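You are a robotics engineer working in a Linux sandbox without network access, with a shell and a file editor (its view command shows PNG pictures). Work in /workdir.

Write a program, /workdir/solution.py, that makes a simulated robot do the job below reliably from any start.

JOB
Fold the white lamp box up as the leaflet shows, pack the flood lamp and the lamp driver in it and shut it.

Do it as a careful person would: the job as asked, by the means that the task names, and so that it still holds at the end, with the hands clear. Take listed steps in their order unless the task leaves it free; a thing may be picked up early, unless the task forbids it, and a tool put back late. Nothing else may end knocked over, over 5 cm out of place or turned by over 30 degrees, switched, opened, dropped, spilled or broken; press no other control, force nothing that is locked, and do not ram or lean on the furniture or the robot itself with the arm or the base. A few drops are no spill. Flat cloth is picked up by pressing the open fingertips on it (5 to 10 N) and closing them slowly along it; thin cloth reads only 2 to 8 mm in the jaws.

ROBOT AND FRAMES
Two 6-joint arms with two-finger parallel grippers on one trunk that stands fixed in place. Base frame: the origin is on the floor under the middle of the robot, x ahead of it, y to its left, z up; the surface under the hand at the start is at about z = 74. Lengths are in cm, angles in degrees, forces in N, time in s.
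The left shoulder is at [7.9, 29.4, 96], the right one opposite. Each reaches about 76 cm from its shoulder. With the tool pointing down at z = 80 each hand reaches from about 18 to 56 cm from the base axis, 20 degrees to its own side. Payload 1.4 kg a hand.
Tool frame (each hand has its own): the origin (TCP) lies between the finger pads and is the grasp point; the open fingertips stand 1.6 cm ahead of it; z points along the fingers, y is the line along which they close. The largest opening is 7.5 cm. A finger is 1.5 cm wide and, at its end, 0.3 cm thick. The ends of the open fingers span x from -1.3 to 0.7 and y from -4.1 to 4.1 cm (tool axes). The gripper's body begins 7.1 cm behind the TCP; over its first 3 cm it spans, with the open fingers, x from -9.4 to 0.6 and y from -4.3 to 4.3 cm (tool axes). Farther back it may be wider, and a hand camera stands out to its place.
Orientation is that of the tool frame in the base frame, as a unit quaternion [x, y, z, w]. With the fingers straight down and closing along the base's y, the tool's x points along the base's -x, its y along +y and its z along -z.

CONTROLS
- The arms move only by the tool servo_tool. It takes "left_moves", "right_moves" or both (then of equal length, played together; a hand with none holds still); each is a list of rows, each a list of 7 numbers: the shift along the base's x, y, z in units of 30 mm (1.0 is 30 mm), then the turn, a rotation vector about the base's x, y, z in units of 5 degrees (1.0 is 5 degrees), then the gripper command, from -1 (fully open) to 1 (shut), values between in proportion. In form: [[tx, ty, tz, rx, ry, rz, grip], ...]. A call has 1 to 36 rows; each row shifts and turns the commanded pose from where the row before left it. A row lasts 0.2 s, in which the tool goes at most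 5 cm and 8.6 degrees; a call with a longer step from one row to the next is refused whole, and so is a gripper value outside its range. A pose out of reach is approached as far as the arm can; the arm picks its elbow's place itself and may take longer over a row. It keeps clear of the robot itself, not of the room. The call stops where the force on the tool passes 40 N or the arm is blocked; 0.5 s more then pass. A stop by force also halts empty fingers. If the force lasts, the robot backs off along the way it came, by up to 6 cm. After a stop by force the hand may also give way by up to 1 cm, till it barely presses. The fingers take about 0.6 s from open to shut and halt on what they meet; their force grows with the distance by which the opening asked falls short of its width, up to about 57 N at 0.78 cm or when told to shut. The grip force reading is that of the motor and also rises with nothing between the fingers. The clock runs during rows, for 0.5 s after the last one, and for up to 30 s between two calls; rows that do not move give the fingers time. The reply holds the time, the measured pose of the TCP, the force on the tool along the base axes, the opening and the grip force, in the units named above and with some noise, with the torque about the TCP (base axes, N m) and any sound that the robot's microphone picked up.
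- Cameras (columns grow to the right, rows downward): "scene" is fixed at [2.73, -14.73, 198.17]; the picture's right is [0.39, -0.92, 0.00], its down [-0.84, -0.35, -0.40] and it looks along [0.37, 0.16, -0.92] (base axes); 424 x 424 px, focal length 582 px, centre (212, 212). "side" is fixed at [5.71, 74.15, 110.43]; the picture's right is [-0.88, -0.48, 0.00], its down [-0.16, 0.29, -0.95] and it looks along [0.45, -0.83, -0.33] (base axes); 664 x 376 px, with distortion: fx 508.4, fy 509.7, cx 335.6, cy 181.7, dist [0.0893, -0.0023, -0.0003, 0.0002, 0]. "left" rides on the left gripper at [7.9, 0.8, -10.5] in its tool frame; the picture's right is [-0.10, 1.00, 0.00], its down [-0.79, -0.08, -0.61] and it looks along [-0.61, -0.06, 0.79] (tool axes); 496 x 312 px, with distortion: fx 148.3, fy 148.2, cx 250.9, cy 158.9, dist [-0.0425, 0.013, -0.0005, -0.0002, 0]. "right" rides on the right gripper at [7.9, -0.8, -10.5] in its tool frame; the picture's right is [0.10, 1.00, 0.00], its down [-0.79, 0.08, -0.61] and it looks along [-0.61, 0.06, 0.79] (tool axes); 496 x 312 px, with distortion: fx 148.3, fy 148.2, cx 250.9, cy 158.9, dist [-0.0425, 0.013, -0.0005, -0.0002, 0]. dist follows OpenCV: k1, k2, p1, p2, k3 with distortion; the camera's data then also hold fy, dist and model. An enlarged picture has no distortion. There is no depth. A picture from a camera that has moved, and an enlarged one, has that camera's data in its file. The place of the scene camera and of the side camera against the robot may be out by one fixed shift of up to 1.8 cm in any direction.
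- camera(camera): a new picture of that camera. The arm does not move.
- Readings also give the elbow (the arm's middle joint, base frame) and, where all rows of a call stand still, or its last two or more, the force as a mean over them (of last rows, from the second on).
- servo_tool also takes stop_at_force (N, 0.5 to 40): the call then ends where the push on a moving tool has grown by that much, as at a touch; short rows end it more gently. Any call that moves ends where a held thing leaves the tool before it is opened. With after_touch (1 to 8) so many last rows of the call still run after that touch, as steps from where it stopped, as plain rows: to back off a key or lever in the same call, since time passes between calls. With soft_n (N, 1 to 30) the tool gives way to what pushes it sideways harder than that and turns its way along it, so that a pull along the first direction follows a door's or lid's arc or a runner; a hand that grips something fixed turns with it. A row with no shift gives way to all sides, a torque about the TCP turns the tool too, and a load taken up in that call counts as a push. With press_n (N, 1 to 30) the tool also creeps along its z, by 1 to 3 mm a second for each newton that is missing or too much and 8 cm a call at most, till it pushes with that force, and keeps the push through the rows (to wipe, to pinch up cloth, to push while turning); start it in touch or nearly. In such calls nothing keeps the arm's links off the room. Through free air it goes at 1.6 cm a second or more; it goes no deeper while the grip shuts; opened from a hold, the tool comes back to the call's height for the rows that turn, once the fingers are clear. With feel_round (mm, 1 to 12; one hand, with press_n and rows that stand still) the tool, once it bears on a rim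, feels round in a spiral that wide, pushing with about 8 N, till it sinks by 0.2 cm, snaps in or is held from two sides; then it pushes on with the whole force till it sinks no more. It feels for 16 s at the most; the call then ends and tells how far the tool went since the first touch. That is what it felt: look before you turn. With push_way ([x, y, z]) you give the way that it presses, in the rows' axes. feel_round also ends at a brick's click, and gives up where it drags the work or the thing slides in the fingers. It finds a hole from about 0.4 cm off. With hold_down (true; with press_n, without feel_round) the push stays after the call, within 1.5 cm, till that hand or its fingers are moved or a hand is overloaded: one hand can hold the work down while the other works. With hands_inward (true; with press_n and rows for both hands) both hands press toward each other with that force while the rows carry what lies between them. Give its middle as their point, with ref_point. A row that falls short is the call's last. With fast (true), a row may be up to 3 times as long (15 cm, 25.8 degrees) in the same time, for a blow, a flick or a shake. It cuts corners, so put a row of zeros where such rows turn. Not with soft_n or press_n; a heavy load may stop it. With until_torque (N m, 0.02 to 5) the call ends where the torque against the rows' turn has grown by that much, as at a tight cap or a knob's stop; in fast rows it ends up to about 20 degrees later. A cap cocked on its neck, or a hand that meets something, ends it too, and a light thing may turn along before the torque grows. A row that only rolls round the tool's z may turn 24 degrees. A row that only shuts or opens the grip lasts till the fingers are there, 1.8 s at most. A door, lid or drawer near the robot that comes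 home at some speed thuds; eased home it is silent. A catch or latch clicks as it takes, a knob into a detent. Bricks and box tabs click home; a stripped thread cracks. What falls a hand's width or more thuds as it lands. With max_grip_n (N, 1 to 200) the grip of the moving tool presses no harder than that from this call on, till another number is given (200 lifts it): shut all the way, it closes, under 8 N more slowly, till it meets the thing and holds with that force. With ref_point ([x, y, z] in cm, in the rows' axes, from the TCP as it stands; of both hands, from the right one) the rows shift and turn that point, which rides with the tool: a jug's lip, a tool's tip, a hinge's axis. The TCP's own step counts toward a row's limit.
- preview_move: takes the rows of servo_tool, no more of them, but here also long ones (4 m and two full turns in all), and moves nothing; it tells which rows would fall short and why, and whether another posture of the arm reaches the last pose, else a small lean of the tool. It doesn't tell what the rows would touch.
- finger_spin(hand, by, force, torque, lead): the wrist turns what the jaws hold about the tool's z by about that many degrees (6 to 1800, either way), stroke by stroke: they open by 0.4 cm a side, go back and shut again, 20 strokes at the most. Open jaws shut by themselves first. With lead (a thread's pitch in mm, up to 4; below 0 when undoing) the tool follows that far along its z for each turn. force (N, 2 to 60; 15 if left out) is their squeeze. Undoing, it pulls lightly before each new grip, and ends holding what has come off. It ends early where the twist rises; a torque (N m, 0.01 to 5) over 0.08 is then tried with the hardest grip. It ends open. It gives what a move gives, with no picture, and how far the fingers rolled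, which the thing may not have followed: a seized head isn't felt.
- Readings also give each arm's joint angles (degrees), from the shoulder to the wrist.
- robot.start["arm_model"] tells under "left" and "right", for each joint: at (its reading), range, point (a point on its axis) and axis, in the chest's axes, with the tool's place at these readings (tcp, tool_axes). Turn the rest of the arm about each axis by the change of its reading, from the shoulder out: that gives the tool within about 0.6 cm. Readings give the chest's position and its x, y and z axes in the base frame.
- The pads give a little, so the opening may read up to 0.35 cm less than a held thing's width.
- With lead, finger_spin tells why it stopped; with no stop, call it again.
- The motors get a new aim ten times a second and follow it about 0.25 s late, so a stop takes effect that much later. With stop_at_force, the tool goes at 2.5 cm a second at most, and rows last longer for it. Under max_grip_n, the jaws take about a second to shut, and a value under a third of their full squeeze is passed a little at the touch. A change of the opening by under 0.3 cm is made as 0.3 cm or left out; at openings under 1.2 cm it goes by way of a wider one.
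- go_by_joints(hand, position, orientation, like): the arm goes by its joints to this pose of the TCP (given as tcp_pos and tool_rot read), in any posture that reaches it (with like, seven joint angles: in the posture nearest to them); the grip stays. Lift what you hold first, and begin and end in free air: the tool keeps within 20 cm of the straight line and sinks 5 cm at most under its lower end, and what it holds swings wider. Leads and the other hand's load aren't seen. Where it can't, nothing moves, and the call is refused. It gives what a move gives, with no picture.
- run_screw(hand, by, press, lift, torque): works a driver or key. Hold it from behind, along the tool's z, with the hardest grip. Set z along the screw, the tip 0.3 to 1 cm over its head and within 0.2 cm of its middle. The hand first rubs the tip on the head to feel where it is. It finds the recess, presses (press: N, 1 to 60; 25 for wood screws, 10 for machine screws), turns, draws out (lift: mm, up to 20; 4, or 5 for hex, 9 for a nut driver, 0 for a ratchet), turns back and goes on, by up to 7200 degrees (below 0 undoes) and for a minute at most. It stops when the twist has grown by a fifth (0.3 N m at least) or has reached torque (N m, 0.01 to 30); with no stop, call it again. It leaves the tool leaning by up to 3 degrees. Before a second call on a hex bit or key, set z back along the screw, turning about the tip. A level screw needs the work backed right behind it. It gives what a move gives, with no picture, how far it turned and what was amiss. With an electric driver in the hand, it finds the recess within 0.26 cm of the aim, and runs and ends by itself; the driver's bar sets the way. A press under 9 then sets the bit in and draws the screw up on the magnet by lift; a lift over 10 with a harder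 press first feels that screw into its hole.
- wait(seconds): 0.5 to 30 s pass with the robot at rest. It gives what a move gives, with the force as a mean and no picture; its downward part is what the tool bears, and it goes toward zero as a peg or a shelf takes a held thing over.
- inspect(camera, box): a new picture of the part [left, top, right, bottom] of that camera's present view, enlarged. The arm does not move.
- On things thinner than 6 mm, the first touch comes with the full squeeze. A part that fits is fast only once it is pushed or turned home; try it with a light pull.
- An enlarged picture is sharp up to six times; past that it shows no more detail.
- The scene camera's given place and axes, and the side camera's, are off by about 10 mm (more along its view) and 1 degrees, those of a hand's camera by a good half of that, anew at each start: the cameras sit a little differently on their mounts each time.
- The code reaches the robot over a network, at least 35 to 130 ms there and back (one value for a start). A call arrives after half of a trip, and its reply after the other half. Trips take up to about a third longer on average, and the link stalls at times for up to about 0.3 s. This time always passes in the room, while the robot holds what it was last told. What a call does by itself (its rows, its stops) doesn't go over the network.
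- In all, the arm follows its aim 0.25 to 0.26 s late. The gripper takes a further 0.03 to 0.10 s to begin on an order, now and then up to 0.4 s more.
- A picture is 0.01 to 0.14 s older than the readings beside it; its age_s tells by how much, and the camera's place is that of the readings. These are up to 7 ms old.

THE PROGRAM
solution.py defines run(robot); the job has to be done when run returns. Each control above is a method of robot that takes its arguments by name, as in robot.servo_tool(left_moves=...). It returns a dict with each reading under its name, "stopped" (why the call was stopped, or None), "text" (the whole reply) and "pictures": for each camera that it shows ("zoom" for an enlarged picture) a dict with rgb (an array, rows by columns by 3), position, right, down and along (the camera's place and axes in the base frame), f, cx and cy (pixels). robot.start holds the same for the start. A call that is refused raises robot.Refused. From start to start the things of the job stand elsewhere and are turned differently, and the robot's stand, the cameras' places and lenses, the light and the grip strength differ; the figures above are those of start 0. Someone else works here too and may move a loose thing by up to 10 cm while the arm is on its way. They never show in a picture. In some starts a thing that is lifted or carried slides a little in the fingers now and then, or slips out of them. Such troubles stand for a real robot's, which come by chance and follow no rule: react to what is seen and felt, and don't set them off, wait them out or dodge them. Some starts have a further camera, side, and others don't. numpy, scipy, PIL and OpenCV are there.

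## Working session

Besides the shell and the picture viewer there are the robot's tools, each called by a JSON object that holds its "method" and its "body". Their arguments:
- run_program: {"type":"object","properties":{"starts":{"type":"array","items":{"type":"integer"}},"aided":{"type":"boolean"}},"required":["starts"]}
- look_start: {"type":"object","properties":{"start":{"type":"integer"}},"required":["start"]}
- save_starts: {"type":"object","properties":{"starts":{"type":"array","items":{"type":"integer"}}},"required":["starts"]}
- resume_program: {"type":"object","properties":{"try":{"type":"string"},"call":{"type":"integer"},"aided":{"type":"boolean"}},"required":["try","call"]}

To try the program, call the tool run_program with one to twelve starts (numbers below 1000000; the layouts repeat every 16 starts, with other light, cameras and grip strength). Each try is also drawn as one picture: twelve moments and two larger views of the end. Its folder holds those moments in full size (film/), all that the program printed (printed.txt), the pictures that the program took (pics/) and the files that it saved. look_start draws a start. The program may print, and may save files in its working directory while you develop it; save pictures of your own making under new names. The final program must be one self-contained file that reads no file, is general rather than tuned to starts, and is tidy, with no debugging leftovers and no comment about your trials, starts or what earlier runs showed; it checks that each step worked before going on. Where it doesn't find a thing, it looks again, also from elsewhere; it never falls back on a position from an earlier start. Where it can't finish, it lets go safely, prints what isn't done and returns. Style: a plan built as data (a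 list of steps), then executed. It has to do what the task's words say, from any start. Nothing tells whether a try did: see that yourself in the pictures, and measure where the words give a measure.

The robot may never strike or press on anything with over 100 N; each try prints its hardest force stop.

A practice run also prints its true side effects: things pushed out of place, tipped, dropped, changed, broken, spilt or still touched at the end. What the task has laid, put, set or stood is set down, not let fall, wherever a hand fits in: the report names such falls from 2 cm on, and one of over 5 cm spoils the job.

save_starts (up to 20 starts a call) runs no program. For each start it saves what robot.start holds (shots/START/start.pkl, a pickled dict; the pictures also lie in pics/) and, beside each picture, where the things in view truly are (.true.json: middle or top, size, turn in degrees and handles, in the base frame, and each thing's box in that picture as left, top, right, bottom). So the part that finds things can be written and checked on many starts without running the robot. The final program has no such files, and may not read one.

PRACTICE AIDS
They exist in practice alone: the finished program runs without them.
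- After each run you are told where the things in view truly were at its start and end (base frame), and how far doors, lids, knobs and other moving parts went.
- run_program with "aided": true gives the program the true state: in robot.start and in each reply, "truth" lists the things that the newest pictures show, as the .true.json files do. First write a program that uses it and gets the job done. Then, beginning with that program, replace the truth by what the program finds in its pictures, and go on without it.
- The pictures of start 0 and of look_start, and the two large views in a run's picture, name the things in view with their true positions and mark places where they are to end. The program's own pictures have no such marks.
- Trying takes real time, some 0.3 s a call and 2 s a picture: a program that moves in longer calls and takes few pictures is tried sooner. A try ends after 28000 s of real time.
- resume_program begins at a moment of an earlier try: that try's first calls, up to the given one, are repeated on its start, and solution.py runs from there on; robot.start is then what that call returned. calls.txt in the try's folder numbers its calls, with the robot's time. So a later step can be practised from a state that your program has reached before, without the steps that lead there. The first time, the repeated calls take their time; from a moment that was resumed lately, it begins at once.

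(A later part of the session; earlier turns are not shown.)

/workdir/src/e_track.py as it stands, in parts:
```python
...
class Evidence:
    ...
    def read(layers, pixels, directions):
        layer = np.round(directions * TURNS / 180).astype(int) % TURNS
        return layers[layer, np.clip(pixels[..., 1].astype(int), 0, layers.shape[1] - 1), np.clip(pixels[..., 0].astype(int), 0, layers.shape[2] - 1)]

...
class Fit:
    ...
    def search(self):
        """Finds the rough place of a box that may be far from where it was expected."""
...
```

```bash
cd /workdir; cat src/c_model.py src/d_view.py src/d_witems.py
```

```text
CARD = 0.2
HALF_WIDTH, HALF_LENGTH, HEIGHT = 5.1, 8.58, 6.19
EAR_HINGE, WING_HINGE, LID_DEPTH = 8.35, 7.75, 9.93


def mirrored(points, sx=1, sy=1):
    return [(sx * x, sy * y) for x, y in points]


def symmetric(half):
    return half + mirrored(half[::-1], sy=-1)


def cut_pattern():
    """The flat blank: for each panel its parent, a point on its crease, its outward way and its outline."""
    ear = [(5.3, 8.35), (5.3, 12.5), (5.7, 12.93), (9.6, 12.93), (11.05, 10.45), (11.15, 8.35)]
    wing = [(11.5, 7.75), (11.8, 9.2), (12.6, 10.5), (14.1, 12.1), (15.8, 12.98), (19.05, 12.98), (20.9, 7.75)]
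    corner = [(24.55 + 2.3 * sin(a), 5.03 + 2.3 * cos(a)) for a in (0, 30, 60, 90)]
    notch = [(-11.27, 1.05), (-10.53, 0.74), (-10.22, 0.0)]
    panels = {
        'floor': (None, None, None, symmetric([(-5.1, 8.58), (5.1, 8.58)])),
        'back': ('floor', (5.1, 0), (1, 0), symmetric([(5.1, 8.35), (11.3, 8.35)])),
        'front': ('floor', (-5.1, 0), (-1, 0), symmetric([(-5.1, 8.35), (-11.27, 8.35)] + notch)),
        'lid': ('back', (11.3, 0), (1, 0), symmetric([(11.3, 7.75), (21.23, 7.75)])),
        'tuck': ('lid', (21.23, 0), (1, 0), symmetric([(21.23, 7.33)] + corner))}
    for side, name in NAME.items():
        for part, parent, crease, outline in (
                ('front ear', 'front', 8.35, mirrored(ear, sx=-1)),
                ('back ear', 'back', 8.35, ear),
                ('wing', 'lid', 7.75, wing),
                ('outer', 'floor', 8.58, [(5.2, 8.58), (5.2, 14.77), (-5.2, 14.77), (-5.2, 8.58)]),
                ('top', name + ' outer', 14.77, [(4.9, 14.77), (4.9, 15.26), (-4.9, 15.26), (-4.9, 14.77)]),
                ('inner', name + ' top', 15.26, [(4.9, 15.26), (4.65, 21.15), (-4.65, 21.15), (-4.9, 15.26)])):
            panels[f'{name} {part}'] = (parent, (0, side * crease), (0, side), mirrored(outline, sy=side))
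    return panels


PANELS = cut_pattern()


def folded(angles):
    """For each panel, the turn and the shift that take it from the flat blank to its place in the box frame."""
    places = {'floor': (np.eye(3), np.zeros(3))}
    for name, (parent, point, way, _) in list(PANELS.items())[1:]:
        point, fold = vec(*point, CARD / 2), turn(way[1] * angles[name], -way[0] * angles[name])
        axes, shift = places[parent]
        places[name] = axes @ fold, axes @ (point - fold @ point) + shift
    return places


def on_panel(angles, name, point):
    """Where a point given in the flat blank has got to."""
    axes, shift = folded(angles)[name]
    return np.asarray(point, float) @ axes.T + shift


def rim(name, spacing):
    """Points along a panel's outline in the flat blank, with the outward direction at each."""
    outline = np.array(PANELS[name][3], float)
    sense = np.sign(cv2.contourArea(outline.astype(np.float32), True))
    points, ways = [], []
    for a, b in zip(outline, np.roll(outline, -1, axis=0)):
        length = np.linalg.norm(b - a)
        count = int(round(length / spacing))
        points += [(*(a + (b - a) * (k + 0.5) / count), CARD / 2) for k in range(count)]
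        ways += [(sense * (b[1] - a[1]) / max(length, 1e-6), sense * (a[0] - b[0]) / max(length, 1e-6), 0)] * count
    return np.reshape(points, (-1, 3)), np.reshape(ways, (-1, 3))


def on_blank(points, margin=0.0):
    """Which of these points of the box frame lie on the flat blank, or within margin of it."""
    outlines = [np.float32(panel[3]) for panel in PANELS.values()]
    return np.array([max(cv2.pointPolygonTest(o, (float(p[0]), float(p[1])), True) for o in outlines) >= -margin for p in points])


def blank_outline():
    points, ways = map(np.vstack, zip(*(rim(name, 0.35) for name in PANELS)))
    free = ~on_blank(points + 0.6 * ways, 0.4)
    return points[free], ways[free]


OUTLINE, OUTWARD = blank_outline()
MIDDLE = np.array([5.0, 0.0, 0.0])


class View:
    """A picture with its camera. axes holds the picture's right, down and viewing direction as columns."""

    def __init__(self, picture):
        self.rgb = np.asarray(picture['rgb'], np.float32)
        self.place = vec(*picture['position'])
        self.axes = Rotation.from_matrix(np.array([picture[k] for k in ('right', 'down', 'along')], float).T).as_matrix()
        self.focal = vec(picture['f'], picture.get('fy') or picture['f'])
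        self.centre = vec(picture['cx'], picture['cy'])
        self.lens = vec(*picture['dist']) if picture.get('dist') is not None else np.zeros(5)
        red, green, _ = cv2.split(cv2.GaussianBlur(self.rgb, (0, 0), 0.8))
        self.green = (green - red) / (green + red + 6)
        self.light = self.rgb[..., 0].copy()
        self.clear = np.ones(self.light.shape, np.float32)

    def nudged(self, change):
        """The camera's place and axes after a small shift and turn."""
        return self.place + change[:3], turn(*change[3:6]) @ self.axes

    def project(self, points, camera=None):
        """Pixel positions; far outside the picture for what lies behind or beside the camera."""
        place, axes = camera or (self.place, self.axes)
        local = (points - place) @ axes
        depth = np.maximum(local[..., 2], 0.4 * np.linalg.norm(local[..., :2], axis=-1) + 1e-6)
        x, y = local[..., 0] / depth, local[..., 1] / depth
        k1, k2, p1, p2, k3 = self.lens
        r2 = x * x + y * y
        scale = 1 + r2 * (k1 + r2 * (k2 + r2 * k3))
        bent = np.stack([x * scale + 2 * p1 * x * y + p2 * (r2 + 2 * x * x), y * scale + p1 * (r2 + 2 * y * y) + 2 * p2 * x * y], -1)
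        return bent * self.focal + self.centre

    def on_level(self, pixels, z):
        """The points at height z that show at these pixels."""
        flat = cv2.undistortPoints(((pixels - self.centre) / self.focal).reshape(-1, 1, 2), np.eye(3), self.lens)
        rays = np.insert(flat.reshape(pixels.shape), 2, 1, axis=-1) @ self.axes.T
        return self.place + rays * (z - self.place[2]) / np.minimum(rays[..., 2:], -1e-3)

    @staticmethod
    def read(image, pixels):
        """Values at pixel positions, 0 outside the picture."""
        grid = (pixels.reshape(len(pixels), -1, 2) - 0.5).astype(np.float32)
        return cv2.remap(image, grid[..., 0], grid[..., 1], cv2.INTER_LINEAR).reshape(pixels.shape[:-1] + image.shape[2:])

    def card(self):
        """1 where the picture shows something white, -1 where it shows the green table, else 0."""
        table = self.green > 0.14
        white = (self.green < 0.07) & (self.light > 0.6 * np.percentile(self.light, 97))
        return (white.astype(np.float32) - table) * self.clear


def table_grid(cell, xs=(0.0, 90.0), ys=(-66.0, 66.0), z=TABLE):
    x, y = np.meshgrid(np.arange(*xs, cell), np.arange(*ys, cell), indexing='ij')
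    return np.stack([x, y, np.full_like(x, z)], -1)


def search_blank(view):
    """The best place for the flat blank in one picture, over all places and headings, and its score."""
    cell, half = 0.5, 52
    grid = table_grid(cell, (-10, 76), (-62, 62))
    seen = view.read(view.card(), view.project(grid))
    best = (0.0, None)
    for yaw in range(-180, 180, 3):
        shape = np.zeros((2 * half + 1, 2 * half + 1), np.uint8)
        for panel in PANELS.values():
            corners = (np.c_[panel[3], np.zeros(len(panel[3]))] - MIDDLE) @ turn(z=yaw).T / cell + half
            cv2.fillPoly(shape, [np.int32(corners[:, 1::-1].round())], 1)
        inside = shape - cv2.erode(shape, np.ones((15, 15)))
        outside = cv2.dilate(shape, np.ones((11, 11))) - shape
        scores = [cv2.matchTemplate(seen, np.float32(band / band.sum()), cv2.TM_CCORR) for band in (inside, outside)]
        score = np.minimum(scores[0], -scores[1])
        i, j = np.unravel_index(np.argmax(score), score.shape)
        if score[i, j] > best[0]:
            best = (float(score[i, j]), Frame(*(grid[i + half, j + half] - turn(z=yaw) @ MIDDLE)[:2], yaw))
    return best


def image_normals(view, points, outward, along, camera):
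    """Pixel positions of edge points, and the unit direction across the edge, pointing outward."""
    pixels = view.project(points, camera)
    tangent = view.project(points + 0.05 * along, camera) - pixels
    normal = np.c_[tangent[:, 1], -tangent[:, 0]] / (np.linalg.norm(tangent, axis=1)[:, None] + 1e-9)
    return pixels, normal * np.sign(np.sum((view.project(points + 0.05 * outward, camera) - pixels) * normal, axis=1))[:, None]


def fit_outline(view, blank):
    """Moves the camera till the flat blank's outline lies on the edges between card and table.

    Returns the camera's place and axes in the blank's frame, or None if too little of the outline fits.
    """
    points, outward = blank.to_base(OUTLINE), OUTWARD @ blank.axes.T
    change, index = np.zeros(6), np.arange(len(points))
    for reach in (18, 12, 8, 5, 3, 3):
        pixels, normal = image_normals(view, points, outward, np.cross([0, 0, 1], outward), view.nudged(change))
        steps = np.arange(-reach - 4, reach + 4.1, 0.5)
        line = pixels[:, None] + normal[:, None] * steps[:, None]
        light, green, clear = (view.read(image, line) for image in (view.light, view.green, view.clear))
        drop = (light[:, 5:-11] - light[:, 11:-5]) / (light[:, :-16] + 20)
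        drop *= (green[:, 16:] > 0.12) & (green[:, :-16] < 0.08) & (clear[:, 16:] * clear[:, :-16] > 0.99)
        best = np.argmax(drop * (1 - 0.5 * np.abs(steps[8:-8]) / reach), axis=1)
        found = drop[index, best] > 0.25
        if found.sum() < 60:
            return None
        near = np.arange(-5, 6)
        slope = np.maximum(light[index[:, None], best[:, None] + 7 + near] - light[index[:, None], best[:, None] + 9 + near], 0) ** 2
        target = pixels + normal * (steps[8:-8][best] + 0.5 * slope @ near / (slope.sum(axis=1) + 1e-9))[:, None]

        def misfit(c):
            across = np.sum((view.project(points[found], view.nudged(c)) - target[found]) * normal[found], axis=1)
            return np.r_[across, c * vec(0.3, 0.3, 0.3, 0.1, 0.1, 0.1)]
        result = least_squares(misfit, change, loss='cauchy', f_scale=max(0.4, reach / 8))
        change = result.x
    if np.sum(np.abs(result.fun[:-6]) < 0.7) < max(110, 0.8 * found.sum()):
        return None
    place, axes = view.nudged(change)
    return blank.from_base(place), blank.axes.T @ axes


LAMP, DRIVER = 'flood lamp', 'lamp driver'
SIZE = {LAMP: vec(5.6, 5.0, 2.4), DRIVER: vec(7.0, 3.2, 1.8)}
ROUNDING = {LAMP: 0.55, DRIVER: 0.25}
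COMPASS = np.array([(cos(a), sin(a)) for a in range(0, 360, 15)])


class Item(NamedTuple):
    """The lamp or the driver as seen: its place, its size along that frame's axes, and how badly that fits."""
    frame: Frame
    size: np.ndarray
    misfit: float


def fit_item(view, name, size, reach, middle, scale):
    """Fits a rounded block to a silhouette, given by how far it reaches in each direction of the picture."""
    core = corners((-0.5, 0.5), (-0.5, 0.5), (0, 1)) * (size - 2 * ROUNDING[name]) + [0, 0, ROUNDING[name]]

    def misfit(values):
        return ((view.project(Frame(*values).to_base(core)) @ COMPASS.T).max(axis=0) - reach) / scale + ROUNDING[name]
    result = min((least_squares(misfit, [*middle[:2], yaw], x_scale=[1, 1, 15], max_nfev=12) for yaw in (0, 60, 120)),
                 key=lambda fit: fit.cost)
    return Item(Frame(*result.x), size, float(np.sqrt(np.mean(result.fun ** 2))))


def spot_of(view, pixel):
    """The point just above the table that shows at this pixel, and the pixels to a cm there."""
    middle = view.on_level(pixel, TABLE + 1)
    return middle, view.focal[0] / ((middle - view.place) @ view.axes[:, 2])


def solid_things(view):
    """What is neither table nor card."""
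    bright = (view.green < 0.11) & (view.light > 0.6 * np.percentile(view.light, 99))
    _, labels, stats, middles = cv2.connectedComponentsWithStats(np.uint8(bright), connectivity=4)
    large = [k for k in np.flatnonzero(stats[1:, 4] > 30) + 1 if stats[k, 4] > 30 * spot_of(view, middles[k])[1] ** 2]
    grain = np.ones((1 + 2 * int(1 + view.focal[0] / 300),) * 2, np.uint8)
    solid = (view.green < 0.11) & (cv2.dilate(np.uint8(np.isin(labels, large)), grain) == 0)
    return cv2.morphologyEx(np.uint8(solid), cv2.MORPH_OPEN, grain) | (view.clear == 0)


def find_items(view):
    """The lamp and the driver, by name, as far as this picture shows them."""
    found = {}
    for contour in cv2.findContours(solid_things(view), cv2.RETR_LIST, cv2.CHAIN_APPROX_NONE)[0]:
        pixels = contour[:, 0] + 0.5
        reach = (pixels @ COMPASS.T).max(axis=0) + 0.3
        middle, scale = spot_of(view, (pixels.min(axis=0) + pixels.max(axis=0)) / 2)
        if not (4 < (reach[:12] + reach[12:]).max() / scale < 16 and 8 < middle[0] < 65 and -64 < middle[1] < 54) \
                or cv2.contourArea(contour, True) > 0 or view.read(view.clear, pixels).min() < 0.7 \
                or pixels.min() < 1 or np.any(pixels.max(axis=0) > np.array(view.light.shape[::-1]) - 1):
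            continue
        name, item = min(((name, fit_item(view, name, SIZE[name], reach, middle, scale)) for name in SIZE), key=lambda fit: fit[1].misfit)
        if item.misfit < (found[name].misfit if name in found else 0.2 + 0.5 / scale):
            found[name] = item
    return found
```

```bash
cd /workdir; cat src/e_eyes.py src/e_track.py; cat dev/e32.py
```

```text
TOUCH_LEVEL = TABLE - 0.3
FINGER = ((1.6, -0.5, 0.27), (-1.0, -3.1, 0.7), (-2.6, -5.2, 1.3), (-4.3, -9.0, 2.0), (-7.0, -9.8, 2.5))


def hand_parts(gap, whole):
    """Convex pieces of a hand in its tool frame: those its own camera sees, or the whole of it."""
    parts = [np.vstack([corners((x, 0.6), (k * gap / 2, k * (gap / 2 + thick)), (z,)) for z, x, thick in pair])
             for k in (1, -1) for pair in zip(FINGER, FINGER[1:])]
    parts.append(corners((-9.8, 0.8), (-4.8, 4.8), (-5.6, -9.5)))
    if whole:
        parts += [corners((-7.6, -1.1), (-3.3, 3.3), (-9, -21)), corners((-2, 8), (-1.4, 1.4), (-11.4, -13)),
                  corners((7, 10.8), (-2.2, 2.2), (-10, -13.7))]
    return parts


class HandCamera:
    """A hand's camera: its mount as told, and what has been learned about the mount's error."""

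    def __init__(self, arm, picture):
        view = View(picture)
        self.arm, self.error = arm, np.zeros(6)
        self.place, self.axes = (view.place - arm.place) @ arm.axes, arm.axes.T @ view.axes

    def mount(self, error):
        return self.place + error[:3], turn(*error[3:]) @ self.axes

    def joints(self, view):
        """The arm's joint readings when this picture was taken."""
        axes = view.axes @ self.axes.T
        return inverse(self.arm.side, view.place - axes @ self.place, axes)[0]

    def pose(self, joints, joint_errors, mount_error):
        place, axes = forward(self.arm.side, joints + joint_errors)[:2]
        mount_place, mount_axes = self.mount(mount_error)
        return place + axes @ mount_place, axes @ mount_axes


class Eyes:
    """Takes pictures, learns the errors of joints and camera mounts from them, and finds things."""

    def __init__(self, robot, arms):
        self.robot, self.arms = robot, arms
        self.cameras = {side: HandCamera(arms[side], robot.start['pictures'][NAME[side]]) for side in NAME}
        self.sightings, self.blanks, self.touches = [], [], []

    def look(self, side, part=None):
        """A new picture of a hand's camera, placed where the camera truly is, with the hands masked."""
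        camera = self.cameras[side]
        if part:
            view = View(self.robot.inspect(camera=NAME[side], box=part)['pictures']['zoom'])
        else:
            view = View(self.robot.camera(camera=NAME[side])['pictures'][NAME[side]])
        view.side, view.joints = side, camera.joints(view)
        self.place(view)
        for arm in self.arms.values():
            self.mask(view, arm, whole=arm.side != side)
        return view

    def place(self, view):
        camera = self.cameras[view.side]
        view.place, view.axes = camera.pose(view.joints, camera.arm.errors, camera.error)

    @staticmethod
    def mask(view, arm, whole):
        place, axes, joints, _ = forward(arm.side, (arm.joints if whole else view.joints) + arm.errors)
        parts = [part @ axes.T + place for part in hand_parts(arm.gap, whole)]
        if whole:
            cube = corners(*[(-3.6, 3.6)] * 3)
            parts += [cube + a + (b - a) * t for a, b in zip(joints[2:4], joints[3:5]) for t in np.linspace(0, 1, 6)]
        hidden = np.zeros(view.light.shape, np.uint8)
        for part in parts:
            if np.max((part - view.place) @ view.axes[:, 2] / np.linalg.norm(part - view.place, axis=1)) > 0.4:
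                cv2.fillConvexPoly(hidden, cv2.convexHull(np.int32(view.project(part))), 1)
        view.clear[cv2.dilate(hidden, np.ones((7, 7))) > 0] = 0

    def find_blank(self, views, guess=None):
        """The flat blank's place from pictures taken while it lay still. Each of them also calibrates its arm."""
        seen = []
        for view in views:
            fit = guess and fit_outline(view, guess)
            if not fit:
                score, rough = search_blank(view)
                fit = score > 0.25 and fit_outline(view, rough)
            if fit:
                axes = view.axes @ fit[1].T
                yaw = np.degrees(np.arctan2(axes[1, 0], axes[0, 0]))
                guess = Frame(*(view.place - turn(z=yaw) @ fit[0])[:2], yaw)
                seen.append((view.side, view.joints, *fit, len(self.blanks)))
        if not seen:
            return None
        self.sightings += seen
        self.blanks.append(vec(guess.x, guess.y, guess.yaw))
        self.calibrate()
        for view in views:
            self.place(view)
        return Frame(*self.blanks[-1])

    def felt(self, sides):
        """These hands' fingertips bear on the table, which tells how high they truly are."""
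        for side in sides:
            arm = self.arms[side]
            if arm.force[2] > 3.5 and abs(arm.pose().tip[2] - TOUCH_LEVEL) < 1:
                self.touches.append((side, arm.joints))
        self.calibrate()

    def calibrate(self):
        spread = vec(1.0, 1.5, 1.5, 2.0, 2.0, 3.0, 0.4, 0.4, 0.4, 0.4, 0.4, 0.4)

        def misfit(values):
            errors, blanks = dict(zip(NAME, values[:24].reshape(2, 12))), [Frame(*b) for b in values[24:].reshape(-1, 3)]
            terms = [errors[side] / spread for side in NAME]
            for side, joints, place, axes, when in self.sightings:
                told_place, told_axes = self.cameras[side].pose(joints, errors[side][:6], errors[side][6:])
                terms += [(blanks[when].to_base(place) - told_place) / 0.18, turn_of(blanks[when].axes @ axes @ told_axes.T) / 0.35]
            for side, joints in self.touches:
                place, axes = forward(side, joints + errors[side][:6])[:2]
                terms.append(((place + axes @ TIP)[2:] - TOUCH_LEVEL) / 0.08)
            return np.concatenate(terms)
        first = np.concatenate([np.r_[self.arms[side].errors, self.cameras[side].error] for side in NAME] + self.blanks)
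        result = least_squares(misfit, first, loss='soft_l1', f_scale=2.0, max_nfev=12)
        for side, errors in zip(NAME, result.x[:24].reshape(2, 12)):
            self.arms[side].correct(errors[:6])
            self.cameras[side].error = errors[6:]
        self.blanks = list(result.x[24:].reshape(-1, 3))


NAMES = list(PANELS)
CREASES = NAMES[1:]
SPACING, TURNS = 0.4, 12
CAMERA_SPREAD = vec(0.25, 0.25, 0.25, 0.5, 0.5, 0.5)


def panel_rims():
    """Points along all cut edges and creases of the flat blank: place, direction, panel, and whether on that panel's crease."""
    rows = []
    for index, name in enumerate(NAMES):
        for point, way in zip(*rim(name, SPACING)):
            beyond = [other for other in NAMES if other != name
                      and cv2.pointPolygonTest(np.float32(PANELS[other][3]), tuple(map(float, (point + 0.08 * way)[:2])), False) > 0]
            if not any(PANELS[other][0] == name for other in beyond):
                rows.append((point, np.cross([0, 0, 1], way), index, PANELS[name][0] in beyond))
    return tuple(map(np.array, zip(*rows)))


def panel_map():
    """For each square millimetre of the flat blank, the number of its panel."""
    numbers = np.full((600, 600), -1, np.int16)
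    for index, name in enumerate(NAMES):
        cv2.fillPoly(numbers, [np.int32(np.round(np.array(PANELS[name][3])[:, ::-1] * 10 + 300))], index)
    return numbers


RIM, ALONG_RIM, RIM_PANEL, ON_CREASE = panel_rims()
PANEL_MAP = panel_map()
BORDER, BORDER_PANEL = map(np.concatenate, zip(*(
    ([(*(a + (b - a) * share), CARD / 2) for a, b in zip(outline, np.roll(outline, -1, axis=0)) for share in (0, 1 / 3, 2 / 3)], [index] * 3 * len(outline))
    for index, outline in enumerate(np.array(panel[3]) for panel in PANELS.values()))))


class Shape:
    """The box in the base frame, for a state: x, y, heading and the angles of all creases."""

    def __init__(self, state):
        box, places = Frame(*state[:3]), folded(dict(zip(CREASES, state[3:])))
        self.axes = box.axes @ np.array([places[name][0] for name in NAMES])
        self.shifts = box.to_base([places[name][1] for name in NAMES])
        self.points = self.placed(RIM, RIM_PANEL)
        self.sharp = ~ON_CREASE | (np.abs(np.r_[0, state[3:]][RIM_PANEL]) > 25)

    def placed(self, points, panels):
        return np.einsum('nij,nj->ni', self.axes[panels], points) + self.shifts[panels]

    def visible(self, eye):
        """Which rim points no other panel hides."""
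        local = (np.vstack([eye, self.points])[None] - self.shifts[:, None]) @ self.axes - [0, 0, CARD / 2]
        rays = local[:, 1:] - local[:, :1]
        share = -local[:, :1, 2] / (rays[..., 2] + 1e-9)
        panel, point = np.nonzero((share > 0) & (share < 1 - 0.45 / np.linalg.norm(self.points - eye, axis=1)))
        cells = np.clip((local[panel, 0, :2] + share[panel, point, None] * rays[panel, point, :2]) * 10 + 300.5, 0, 599).astype(int)
        seen = self.sharp.copy()
        seen[point[(PANEL_MAP[cells[:, 0], cells[:, 1]] == panel) & (panel != RIM_PANEL[point])]] = False
        return seen


def edge_filters():
    y, x = np.mgrid[-8:9, -8:9]
    for angle in np.arange(TURNS) * 180 / TURNS:
        along, across = x * cos(angle) + y * sin(angle), y * cos(angle) - x * sin(angle)
        kernel = across * np.exp(-0.5 * (along / 3) ** 2 - 0.5 * across ** 2)
        yield np.float32(2 * kernel / np.abs(kernel).sum())


class Evidence:
    """What a picture says about the box: its straight edges in each direction, and where something white hides the table."""

    def __init__(self, view, table, box):
        self.view, self.nudge = view, np.zeros(6)
        self.scale = view.focal[0] / min(np.linalg.norm(view.place - box.origin) ** 2 / 25, 25)
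        white = np.percentile(view.light, 97)
        shade = np.log(view.light + 0.2 * white)
        steps = np.array([np.abs(cv2.filter2D(shade, -1, kernel)) for kernel in edge_filters()])
        steps = np.maximum(steps - 0.6 * steps.max(axis=0), 0) * 2.5
        faint = max(0.03, 5 * np.median(steps.max(axis=0)[view.light > 0.5 * white]))
        self.edges = np.log1p((steps / faint) ** 2).clip(0, 6).astype(np.float32)
        self.near_edge = np.array([cv2.GaussianBlur(cv2.dilate(np.minimum(layer / 1.4, 1), np.ones((3, 3))), (0, 0), 0.8) for layer in self.edges])
        height, width = view.light.shape
        ground = view.on_level(np.dstack(np.meshgrid(np.arange(2.0, width, 4), np.arange(2.0, height, 4))), TABLE)
        on_table = cv2.resize(View.read(table.room, table.cells(ground) + 0.5), (width, height)) > 1.5
        self.hiding = (np.float32((view.green < 0.07) & (view.light > 0.35 * white) & on_table) - (view.green > 0.14)) * view.clear

    def trace(self, shape):
        """The visible rim points: their numbers, pixels, direction in the picture, apparent length in cm and pixels to a cm."""
        camera = self.view.nudged(self.nudge)
        index = np.flatnonzero(shape.visible(camera[0]))
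        pixels = self.view.project(shape.points[index], camera)
        inside = self.view.read(self.view.clear, np.vstack([pixels, [0, 0]]))[:-1] > 0.99
        index, pixels = index[inside], pixels[inside]
        ways = self.view.project(shape.placed(RIM[index] + 0.1 * ALONG_RIM[index], RIM_PANEL[index]), camera) - pixels
        rays = shape.points[index] - camera[0]
        scale = self.view.focal[0] / np.linalg.norm(rays, axis=1)
        facing = np.abs(np.sum(shape.axes[RIM_PANEL[index], :, 2] * rays, axis=1)) / np.linalg.norm(rays, axis=1)
        length = SPACING * np.minimum(np.linalg.norm(ways, axis=1) * 10 / scale, 1) * np.minimum(0.5 + 4 * facing, 1)
        return index, pixels, np.degrees(np.arctan2(ways[:, 1], ways[:, 0])), length, scale

    @staticmethod
    def read(layers, pixels, directions):
        layer = np.round(directions * TURNS / 180).astype(int) % TURNS
        return layers[layer, np.clip(pixels[..., 1].astype(int), 0, layers.shape[1] - 1), np.clip(pixels[..., 0].astype(int), 0, layers.shape[2] - 1)]

    def silhouette(self, shape):
        border = np.int32((self.view.project(shape.placed(BORDER, BORDER_PANEL), self.view.nudged(self.nudge)) - 0.5) * 16)
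        covered = np.zeros(self.hiding.shape, np.uint8)
        for index in range(len(NAMES)):
            cv2.fillPoly(covered, [border[BORDER_PANEL == index]], 1, shift=4)
        return covered

    def score(self, shape):
        """How well the shape agrees with the picture, in cm of edge."""
        _, pixels, directions, length, _ = self.trace(shape)
        edges = length @ (self.read(self.near_edge, pixels, directions) - 0.35)
        return edges + cv2.sumElems(cv2.bitwise_and(self.hiding, self.hiding, mask=self.silhouette(shape)))[0] / self.scale ** 2

    def matches(self, shape, reach):
        """For each visible rim point with an edge within reach (cm): its number, that edge's pixel, its normal and its weight."""
        index, pixels, directions, length, scale = self.trace(shape)
        normals, shares = np.c_[-sin(directions), cos(directions)], np.linspace(-1, 1, 31)
        line = pixels[:, None] + normals[:, None] * (np.maximum(reach * scale, 2.5)[:, None] * shares)[..., None]
        edges = self.read(self.edges, line, directions[:, None])
        best = np.argmax(edges * (1 - 0.6 * np.abs(shares)), axis=1)
        rows = np.arange(len(index))
        near = edges ** 4 * (np.linalg.norm(line - line[rows, best, None], axis=2) < 1.6) + 1e-9
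        targets = np.sum(line * near[..., None], axis=1) / near.sum(axis=1)[:, None]
        found = edges[rows, best] > 0.7
        return index[found], targets[found], (normals / np.hypot(0.6, 0.12 * scale)[:, None])[found], length[found] / 2.5


class Fit:
    """Fits the state of the box to some pictures."""

    def __init__(self, views, table, expected, spread):
        self.pictures = [Evidence(view, table, Frame(*expected[:3])) for view in views]
        self.expected, self.spread, self.state = expected, spread, expected.copy()

    def score(self, state):
        shape = Shape(state)
        return sum(picture.score(shape) for picture in self.pictures) - np.sum(np.log1p(((state - self.expected) / self.spread) ** 2))

    def choose(self, changes):
        best = max(changes, key=lambda change: self.score(self.state + change))
        self.state = self.state + best
        return best.any()

    def shift(self, sizes):
        """Moves and turns the whole box, in ever smaller steps."""
        for size in sizes:
            steps = np.eye(len(self.state))[:3] * vec(size, size, 4 * size)[:, None]
            for _ in range(8):
                if not self.choose([0 * steps[0], *steps, *-steps]):
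                    break

    def scan(self, name, angles):
        number = 3 + CREASES.index(name)
        self.choose(np.outer(np.r_[0, angles - self.state[number]], np.eye(len(self.state))[number]))

    def refine(self, reaches):
        """Least squares on the distances between rims and edges, with the cameras allowed to be a little off."""
        start, count = self.state.copy(), len(self.state)
        middle = np.r_[np.where(np.abs(start - self.expected) < 2 * self.spread, self.expected, start), np.zeros(6 * len(self.pictures))]
        spread = np.r_[self.spread, np.tile(CAMERA_SPREAD, len(self.pictures))]
        for reach in reaches:
            shape = Shape(self.state)
            matches = [picture.matches(shape, reach) for picture in self.pictures]

            def misfit(values):
                points = Shape(values[:count]).points
                return np.concatenate([np.sum((picture.view.project(points[index], picture.view.nudged(nudge)) - targets) * normals, axis=1)
                                       for picture, nudge, (index, targets, normals, _) in zip(self.pictures, values[count:].reshape(-1, 6), matches)])
            values = np.r_[self.state, np.ravel([picture.nudge for picture in self.pictures])]
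            errors, lengths = misfit(values), np.concatenate([match[3] for match in matches])
            slopes = np.array([misfit(values + 0.01 * step) - errors for step in np.diag(spread)]).T * 100
            change, off = np.zeros(len(values)), (values - middle) / spread
            for _ in range(6):
                weights = lengths / (1 + ((errors + slopes @ change) / max(1.2, 3 * reach)) ** 2)
                change = -np.linalg.solve(slopes.T * weights @ slopes + np.eye(len(values)), slopes.T * weights @ errors + off)
            values += change * spread
            self.state = values[:count]
            for picture, nudge in zip(self.pictures, values[count:].reshape(-1, 6)):
                picture.nudge = nudge

    def settle(self, loose):
        """From about the right place to the exact one. The loose creases are tried at every angle."""
        self.shift((2, 1, 0.5))
        for reaches in ((1, 0.6), (0.5, 0.3)):
            for name in loose:
                self.scan(name, np.arange(-30 * ('ear' in name), 125, 5))
            self.refine(reaches)

    def search(self):
        """Finds the rough place of a box that may be far from where it was expected."""
        self.spread, found = np.r_[8, 8, 30, self.spread[3:]], []
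        for yaw in (0, -25, 25, -50, 50):
            self.state = self.expected + yaw * np.eye(len(self.state))[2]
            self.shift((8, 4, 2))
            found.append(self.state)
        self.state = max(found, key=self.score)

    def agrees(self):
        """Whether next to none of the silhouette lies on bare table, and most of the visible rims lie on edges."""
        shape, inside, lengths, on_edges = Shape(self.state), [], [], []
        for picture in self.pictures:
            _, pixels, directions, length, _ = picture.trace(shape)
            inside += list(picture.hiding[cv2.erode(picture.silhouette(shape), np.ones((3, 3))) > 0])
            lengths += list(length)
            on_edges += list(picture.read(picture.near_edge, pixels, directions))
        self.quality = (np.sum(np.less(inside, 0)) + 1) / (np.count_nonzero(inside) + 1), np.dot(lengths, on_edges) / (sum(lengths) + 10)
        as_expected = np.all(np.abs(self.state - self.expected)[:3] < (1.2, 1.2, 5))
        return self.quality[0] < 0.015 and self.quality[1] > (0.42 if as_expected else 0.54)
import traceback
_see, _agrees = Job.see, Fit.agrees
def agrees(fit):
    ok = _agrees(fit); QUAL.append(f'{fit.quality[0]:.3f}/{fit.quality[1]:.2f}' + ('' if ok else '!'))
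    for p in fit.pictures: keep(p.view, NAME[p.view.side] + str(len(QUAL)), JOB)
    return ok
Fit.agrees = agrees
def logged_see(job, *a, **k):
    r = job.robot; QUAL.clear(); true = r.box()
    if true and not hasattr(job, 'gauge'): job.gauge = Frame(*job.box.to_base(true.from_base(BASE.origin))[:2], job.box.yaw - true.yaw)
    try: _see(job, *a, **k)
    finally:
        true = r.box()
        if true:
            t = job.gauge.moved(true.x, true.y, true.yaw); A = r.angles(); d = {n: job.angles[n] - A[n] for n in A}
            for s in NAME.values():
                if s + ' top' in d and s + ' inner' in d: d[s + ' inner'] += d.pop(s + ' top')
            r.say('SAW', fr(job.box), f'err {job.box.x - t.x:.1f} {job.box.y - t.y:.1f} {wrap(job.box.yaw - t.yaw):.1f}', *[f'{short(n)}{v:+.0f}' for n, v in d.items() if abs(v) > 4.5], *QUAL); r.say('SEE', r.state())
        else: r.say('SAW', fr(job.box), *[f'{short(n)}:{v:.0f}' for n, v in job.angles.items() if abs(v) > 4.5], *QUAL)
Job.see = logged_see; QUAL = []
def drive(robot, job, first=0, last=99):
    global JOB; JOB = job
    plan = make_plan(); titles = [s.title for s in plan]
    def logged(step, k):
        def action(job):
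            robot.say('DO', k, step.title); robot.step = k; sabotage(job, k, step); step.action(job)
        return step._replace(action=action, needs=tuple(logged(n, k) for n in step.needs))
    for k, step in list(enumerate(plan))[first:last]:
        try:
            carry_out(job, logged(step, k))
        except Trouble as t:
            robot.say('FAILED', k, step.title, t, robot.state()); checkpoint(job, 'failed'); return
        except Exception:
            robot.say('CRASH', traceback.format_exc()); return
        if k == 0: robot.say('blank', fr(job.box), 'true', fr(robot.box()), 'edge', job.table.edge, 'goal', fr(job.goal), len(job.eyes.sightings), {short(n): (fr(i.frame), robot.T.get(n, {}).get('centre')) for n, i in job.items.items()})
        if k in (3, 8, 12, 19, 26, 28, 31): checkpoint(job, f'after {k}')
    robot.say('ALL DONE', robot.state())
def sabotage(job, k, step): pass
def run(robot):
    robot = Spy(robot); job = Job(robot); watch(job); drive(robot, job)
```

```bash
cd /workdir; cat dev/lg.py | head -30; python dev/lg.py 047_start10 185 270 | cut -c1-230
```

```text
"""python dev/lg.py RUN [first [last]] : the log, with only the changed parts of the state"""
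import sys, re, glob
run = sys.argv[1]; path = (glob.glob(f"/workdir/runs/{run}/log.txt") or glob.glob(f"/workdir/runs/{run}*/log.txt"))[0]; lo = int(sys.argv[2]) if len(sys.argv) > 2 else 0; hi = int(sys.argv[3]) if len(sys.argv) > 3 else 9999; last = {}; lastbox = ''
for l in open(path):
    m = re.match(r'(\d+):', l); n = int(m[1]) if m else lo
    if ' SEE box' in l or not lo <= n <= hi: continue
    m = re.search(r'box (\S+ \S+ \S+ t\S+) (.*)', l)
    if m:
        now = dict(re.findall(r'(\w+)=(-?\d+)', m[2])); ch = {k: now.get(k, '0') for k in {**last, **now} if abs(int(now.get(k, 0)) - int(last.get(k, 0))) > 1}
        last.update(ch); l = l[:m.start()] + (f'box {m[1]} ' if m[1] != lastbox else '') + ' '.join(f'{k}={v}' for k, v in ch.items()); lastbox = m[1]
    l = re.sub(r'\[\s+', '[', re.sub(r'\s+', ' ', l)); l = re.sub(r'e\[-?0\.[0-4]? ?-?0\.[0-4]? ?-?0\.[0-4]? ?\]', '', l); l = re.sub(r'F\[-?[012] -?[012] -?[012]\]', '', l)
    print(l[:260])
186:393s SAW (40.7,-0.2,0.2) err -0.3 0.0 1.4 0.000/0.79 
186:393s DO 15 lift the end of the right side wall 
187:398s r[-2.5 -22.3 -0.2]e[0. 0.3 -1.2]F[0 1 8] box 41.7 0.2 0 t0 front=86 back=90 tuck=2 lfe=89 lbe=91 rfe=97 rbe=91 ri=9
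188:400s r[-2.5 -22.2 -0.4]F[-2 -1 19] 
189:403s r[-2.4 -21. -0.1]e[0.1 0.6 -0.1]F[-4 -14 7] 
190:406s r[-2.5 -16.1 3.9]e[0. 0.4 -0.9]F[-1 -1 4] ri=81 rt=7
191:408s r[-2.4 -24.2 3.4]e[0.1 -0.6 -1.6] ri=38 rt=1
193:408s SAW (40.7,-0.2,0.3) err -0.3 0.1 1.4 0.000/0.79 
193:408s DO 16 raise the right side wall 
194:411s r[-2. -20. 3.]e[0.1 -0.9 0.7]F[-2 -9 11] box 41.7 0.3 0 t0 ri=54 rt=-2
195:414s r[-2. -17.8 1.8]e[0. 1.3 -0.5]F[0 1 4] ri=41
196:418s r[-2.4 -14.8 7.7]e[-0.4 0.1 -1.2] box 41.4 0.1 -1 t3 back=83 ri=23 rt=2 ro=42
197:419s r[-1.6 -16.9 11.3]e[0.4 0.3 -0.9] box 41.4 0.2 -1 t0 ri=20
199:419s SAW (40.5,-0.1,-1.7) err -0.3 0.1 0.5 0.000/0.85 
199:419s DO 17 crease the top of the right side wall 
200:424s r[-1.7 -15.3 2.8]e[0. 0.2 -1.5] 
201:427s r[-1. -6.5 6.7]e[0.7 0.1 -0.3] front=72 back=71 rfe=140 rbe=138 rt=4 ro=109
202:430s r[-3.6 -7.6 1.3]e[-1.9 -0.9 -4.8]F[2 -5 15] front=58 back=57 rfe=158 rbe=157 ri=-11 rt=-5 ro=130
204:436s r[-1.8 -10.9 7.6]e[-0.1 0.1 -1.4] front=69 back=64 rfe=98 rbe=92 ri=-3 rt=0 ro=78
207:443s l[-3.4 21.1 13.8] 
208:445s l[-8.8 23.8 16.1] r[-7.5 -23.5 14.8]e[0.3 0.7 -1.2] box 41.3 0.3 -2 t0 ro=76
210:445s SAW (40.3,-0.1,-2.3) err -0.3 0.1 0.9 rw+32 ro-18 ri+20 0.011/0.53! 0.001/0.75 
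210:445s DO 17 crease the top of the right side wall 
211:460s l[-1.3 4. 4.6] r[-2.9 -21.5 12.7]e[0. -0. -1.3] back=66
212:461s l[-0.4 3.9 0.9] 
213:463s l[-0.6 4. -0.1]F[0 -1 14] 
215:463s SAW (40.3,0.1,-3.1) err -0.4 0.2 0.1 rw+48 ro-8 ri+17 0.000/0.81 
216:467s r[-2.5 -15.3 2.6]e[-0.8 0.3 -1.7] 
217:470s r[-1.3 -6.5 6.3]e[0.4 0. -0.7] rfe=141 rbe=137 ri=5 rt=2 ro=112
218:472s r[-3.6 -7.7 1.2]e[-1.9 -1. -4.9]F[2 -6 15] front=59 back=58 rfe=158 rbe=157 ri=-12 rt=-3 ro=130
220:479s r[-1.7 -10.9 7.6]e[-0. 0.1 -1.4] front=69 back=64 rfe=98 rbe=92 ri=-3 rt=0 ro=78
222:479s SAW (40.2,-0.0,-2.8) err -0.4 0.1 0.4 rw+48 ri+126 0.000/0.80 
222:479s DO 18 roll the right side wall over the ears 
223:483s r[-1.7 -7.5 4. ]e[0. 0.1 -1. ] back=66 rfe=143 rbe=138 ri=1 rt=2 ro=114
224:487s r[-1.6 -7.4 1.8]e[0.2 0.6 -1. ] box 41.3 0.4 -2 t0 front=41 back=35 rfe=162 rbe=160 ri=-32 rt=-7 ro=150
225:488s r[-2.1 -8.4 1.6]e[-0.4 -0. -1.4] 
226:490s r[-2.3 -8.6 1.6]e[-0.6 -0.3 -1.4] 
227:492s r[-4. -9.7 0. ]e[-2.3 -1.2 -3. ]F[2 1 9] 
228:493s r[-4.1 -9.7 -0.1]e[-2.4 -1.2 -3.1]F[3 2 13] 
229:494s r[-4.3 -9.9 -0.3]e[-2.7 -1.4 -3.3]F[2 2 19] 
231:498s r[-1.6 -9.1 1.6]e[0.1 -0.7 -1.2] 
232:501s r[-3. -21.7 12.5]e[-0. -0.2 -1.5] 
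234:501s SAW (40.0,0.2,-3.6) err -0.6 0.2 -0.4 front+6 rfe-64 rbe-68 rw+60 ro-49 ri+227 0.000/0.68 
234:501s DO 19 lock the right side wall 
235:506s r[-1.9 -6.3 7. ]e[-0.1 0.3 -1. ] 
236:508s r[-4.4 -8.2 0.3]e[-2.8 -1.4 -5.8]F[2 0 13] front=38
238:515s r[-1.9 -11. 7.5]e[-0.2 0.1 -1.5] front=40 back=33 rfe=168 rbe=166 ro=158
239:516s r[-2.1 -6.6 6.7]e[-0.4 -0. -1.3] 
240:519s r[-4.4 -8.5 -0.2]e[-2.8 -1.7 -6.3]F[3 0 21] front=36
242:526s r[-1.8 -11. 7.7]e[-0.1 -0. -1.3] box 41.2 0.4 -2 t0 front=40 rfe=170 rbe=168 ro=160
243:527s r[-1.8 -6.4 6.7]e[-0.1 0.3 -1.3] 
244:530s r[-4.3 -8.6 -0.5]e[-2.7 -1.8 -6.6]F[4 3 22] front=36 ri=-34
246:537s r[-1.8 -10.9 7.7]e[-0.1 0.1 -1.3] rfe=172 rbe=171 ri=-36 ro=165
247:539s r[-3. -21. 13.2]e[0. 0.5 -0.8] 
249:539s SAW (40.0,0.2,-3.2) err -0.5 0.2 -0.1 lbe+5 rfe-73 rbe-79 rw+62 ro-75 ri+230 0.000/0.69 
249:539s DO 19 lock the right side wall 
250:544s r[-2. -6.2 7. ]e[-0.3 0.4 -1. ] 
251:546s r[-4.7 -8.2 0. ]e[-3.1 -1.4 -6.1]F[1 -2 14] front=33
253:553s r[-1.7 -11. 7.6]e[-0. 0. -1.4] back=31
254:554s r[-2.1 -6.4 7. ]e[-0.4 0.3 -1. ] 
255:557s r[-4.7 -8.5 -0.2]e[-3.1 -1.7 -6.3]F[3 2 20] 
257:564s r[-1.9 -10.9 7.8]e[-0.2 0.1 -1.2] front=31
258:565s r[-2. -6.4 7. ]e[-0.3 0.2 -1. ] 
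259:569s r[-4. -8.5 -0.4]e[-2.4 -1.8 -6.5]F[5 4 21] 
261:575s r[-1.7 -10.8 7.6]e[0. 0.2 -1.4] front=27 back=26 ro=167
262:577s r[-3. -21.1 13.1]e[0.1 0.4 -0.9] 
264:577s SAW (40.2,0.0,-2.9) err -0.3 0.1 0.3 rfe-74 rbe-80 rw+63 ro-79 ri+231 0.000/0.70 
264:577s FAILED 19 lock the right side wall could not lock the right side wall 
264:577s CP failed 
```

```bash
cd /workdir; cat > /tmp/s1.py <<'E'
import re,glob,sys
for path in sorted(glob.glob('runs/04[4-7]_start*/log.txt')):
    L=open(path).read().split('\n'); 
    for i,l in enumerate(L):
        if ' DO ' in l and 'crease the top' in l:
            s='r' if 'right' in l else 'l'
            def st(l):
                m=re.search(r'box (\S+ \S+ \S+ t\S+) (.*)', l)
                if not m: return None
                d=dict(re.findall(r'(\w+)=(-?\d+)', m[2])); return ' '.join(f"{d.get(k,'0'):>3}" for k in ('front','back',s+'fe',s+'be',s+'o',s+'t',s+'i'))
            prev=[st(x) for x in L[max(0,i-3):i] if st(x)]
            out=[prev[-1] if prev else '']
            for x in L[i+1:i+30]:
                if ' DO ' in x: break
                if ' SEE' not in x and st(x): out.append(st(x))
            print(path[5:-8].ljust(12),s,' | '.join([out[0]]+out[-3:]))
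E
python /tmp/s1.py
```

```text
045_start1   r  91  86  94  86  46   1  20 |  91  86  94  90  90  14  61 |  91  86  91  89  89  98  44 |  91  86  89  86  50  57  46
045_start1   l  91  88  95  97  46   1  16 |  91  88  95  97  90  13  48 |  91  89  91  89  89 100  36 |  91  89  91  90  50  58  42
045_start14  r  90  83  93  84  46   1  16 |  90  83  93  90  90  13  49 |  90  83  93  89  88  91  41 |  90  84  93  84  49  53  45
045_start14  l  89  88  88  97  45   1  19 |  89  88  90  97  90  13  55 |  89  88  90  90  89 100  42 |  89  88  88  90  50  58  45
045_start2   r  90  87  91  85  46   0  18 |  90  86  91  90  90  11  54 |  90  86  89  89  89 100  43 |  90  86  89  85  50  58  45
045_start2   l  89  88  92  97  38   1  17 |  89  88  92  97  90  12  49 |  89  88  90  90  89 100  36 |  89  88  88  90  50  58  42
045_start4   r  90  83  89  88  47   1  18 |  90  83  90  90  90  14  54 |  90  83  90  90  90  86  45 |  90  84  89  87  51  52  45
045_start4   l  89  88  87  96  47   0  18 |  89  88  90  96  90   9  54 |  89  88  89  89  87  90  32 |  89  88  87  89  48  52  46
045_start7   r  88  83  91  86  40   1  16 |  88  83  91  90  90  19  47 |  88  83  91  89  88  84  35 |  88  84  91  86  49  50  42
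047_start0   r  85  85  96  86  41   0  20 |  85  85  96  93  91  12  61 |  85  85  89  89  89  95  46 |  85  85  87  86  50  55  46
047_start0   l  88  88  97  94  45   1  16 |  88  88  97  94  90  15  60 |  88  88  90  90  89 100  39 |  88  88  89  90  50  58  43
047_start10  r  86  83  97  91  42   1  20 |  69  64  98  92  78   0  -3 |  69  64  97  92  77   0  -3 |  69  64  97  91  76   0  -2
047_start10  r  69  64  97  91  76   0  -2 |  70  67 141 137 112   2   5 |  59  58 158 157 130  -3 -12 |  69  64  98  92  78   0  -3
047_start11  r  88  85  91  84  40   1  20 |  88  84  91  90  90  11  54 |  88  85  89  89  88  93  36 |  88  85  89  84  50  55  45
047_start11  l  88  88  93  95  39   1  15 |  88  88  93  95  90  26  47 |  88  88  92  92  89 100  33 |  88  88  91  92  50  58  34
047_start13  r  90  83  97  86  42   1  16 |  90  83  97  91  90  29  51 |  90  83  97  92  90  90  32 |  90  84  97  86  51  53  32
047_start13  l  91  88  96  97  42   1  12 |  90  89  96  97  90  24  47 |  90  89  97  94  87  89  24 |  90  89  96  94  48  52  38
047_start15  r  87  85  92  82  38   1  17 |  87  84  91  90  90  13  49 |  87  84  90  89  88  88  34 |  87  85  89  82  49  54  44
047_start15  l  91  89  89  97  38   1  20 |  89  89  90  97  90  12  57 |  89  89  90  89  89 100  44 |  89  89  88  89  50  58  45
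047_start6   r  91  83  97  86  46   1  19 |  91  83  97  91  90  13  67 |  91  83  97  89  89  76  51 |  91  84  92  86  50  50  46
047_start6   l  90  88  97  94  42   1  14 |  90  88  97  94  90  24  48 |  90  88  92  91  90  99  38 |  90  88  89  91  51  57  39
047_start8   r  89  85  92  86  47   0  16 |  89  85  92  90  90  13  55 |  89  85  89  89  89  97  37 |  89  86  89  86  50  57  43
047_start8   l  90  88  93  94  41   0  16 |  90  88  93  94  90  11  57 |  90  88  90  89  89  98  43 |  90  89  89  89  50  57  45
047_start9   r  87  85  91  85  42   1  20 |  87  85  91  90  90  12  58 |  87  85  89  89  89  96  41 |  87  85  89  85  50  56  45
047_start9   l  88  88  97  94  38   1  17 |  88  88  97  94  90  22  51 |  88  88  90  90  89 101  36 |  88  88  92  92  50  58  38
```

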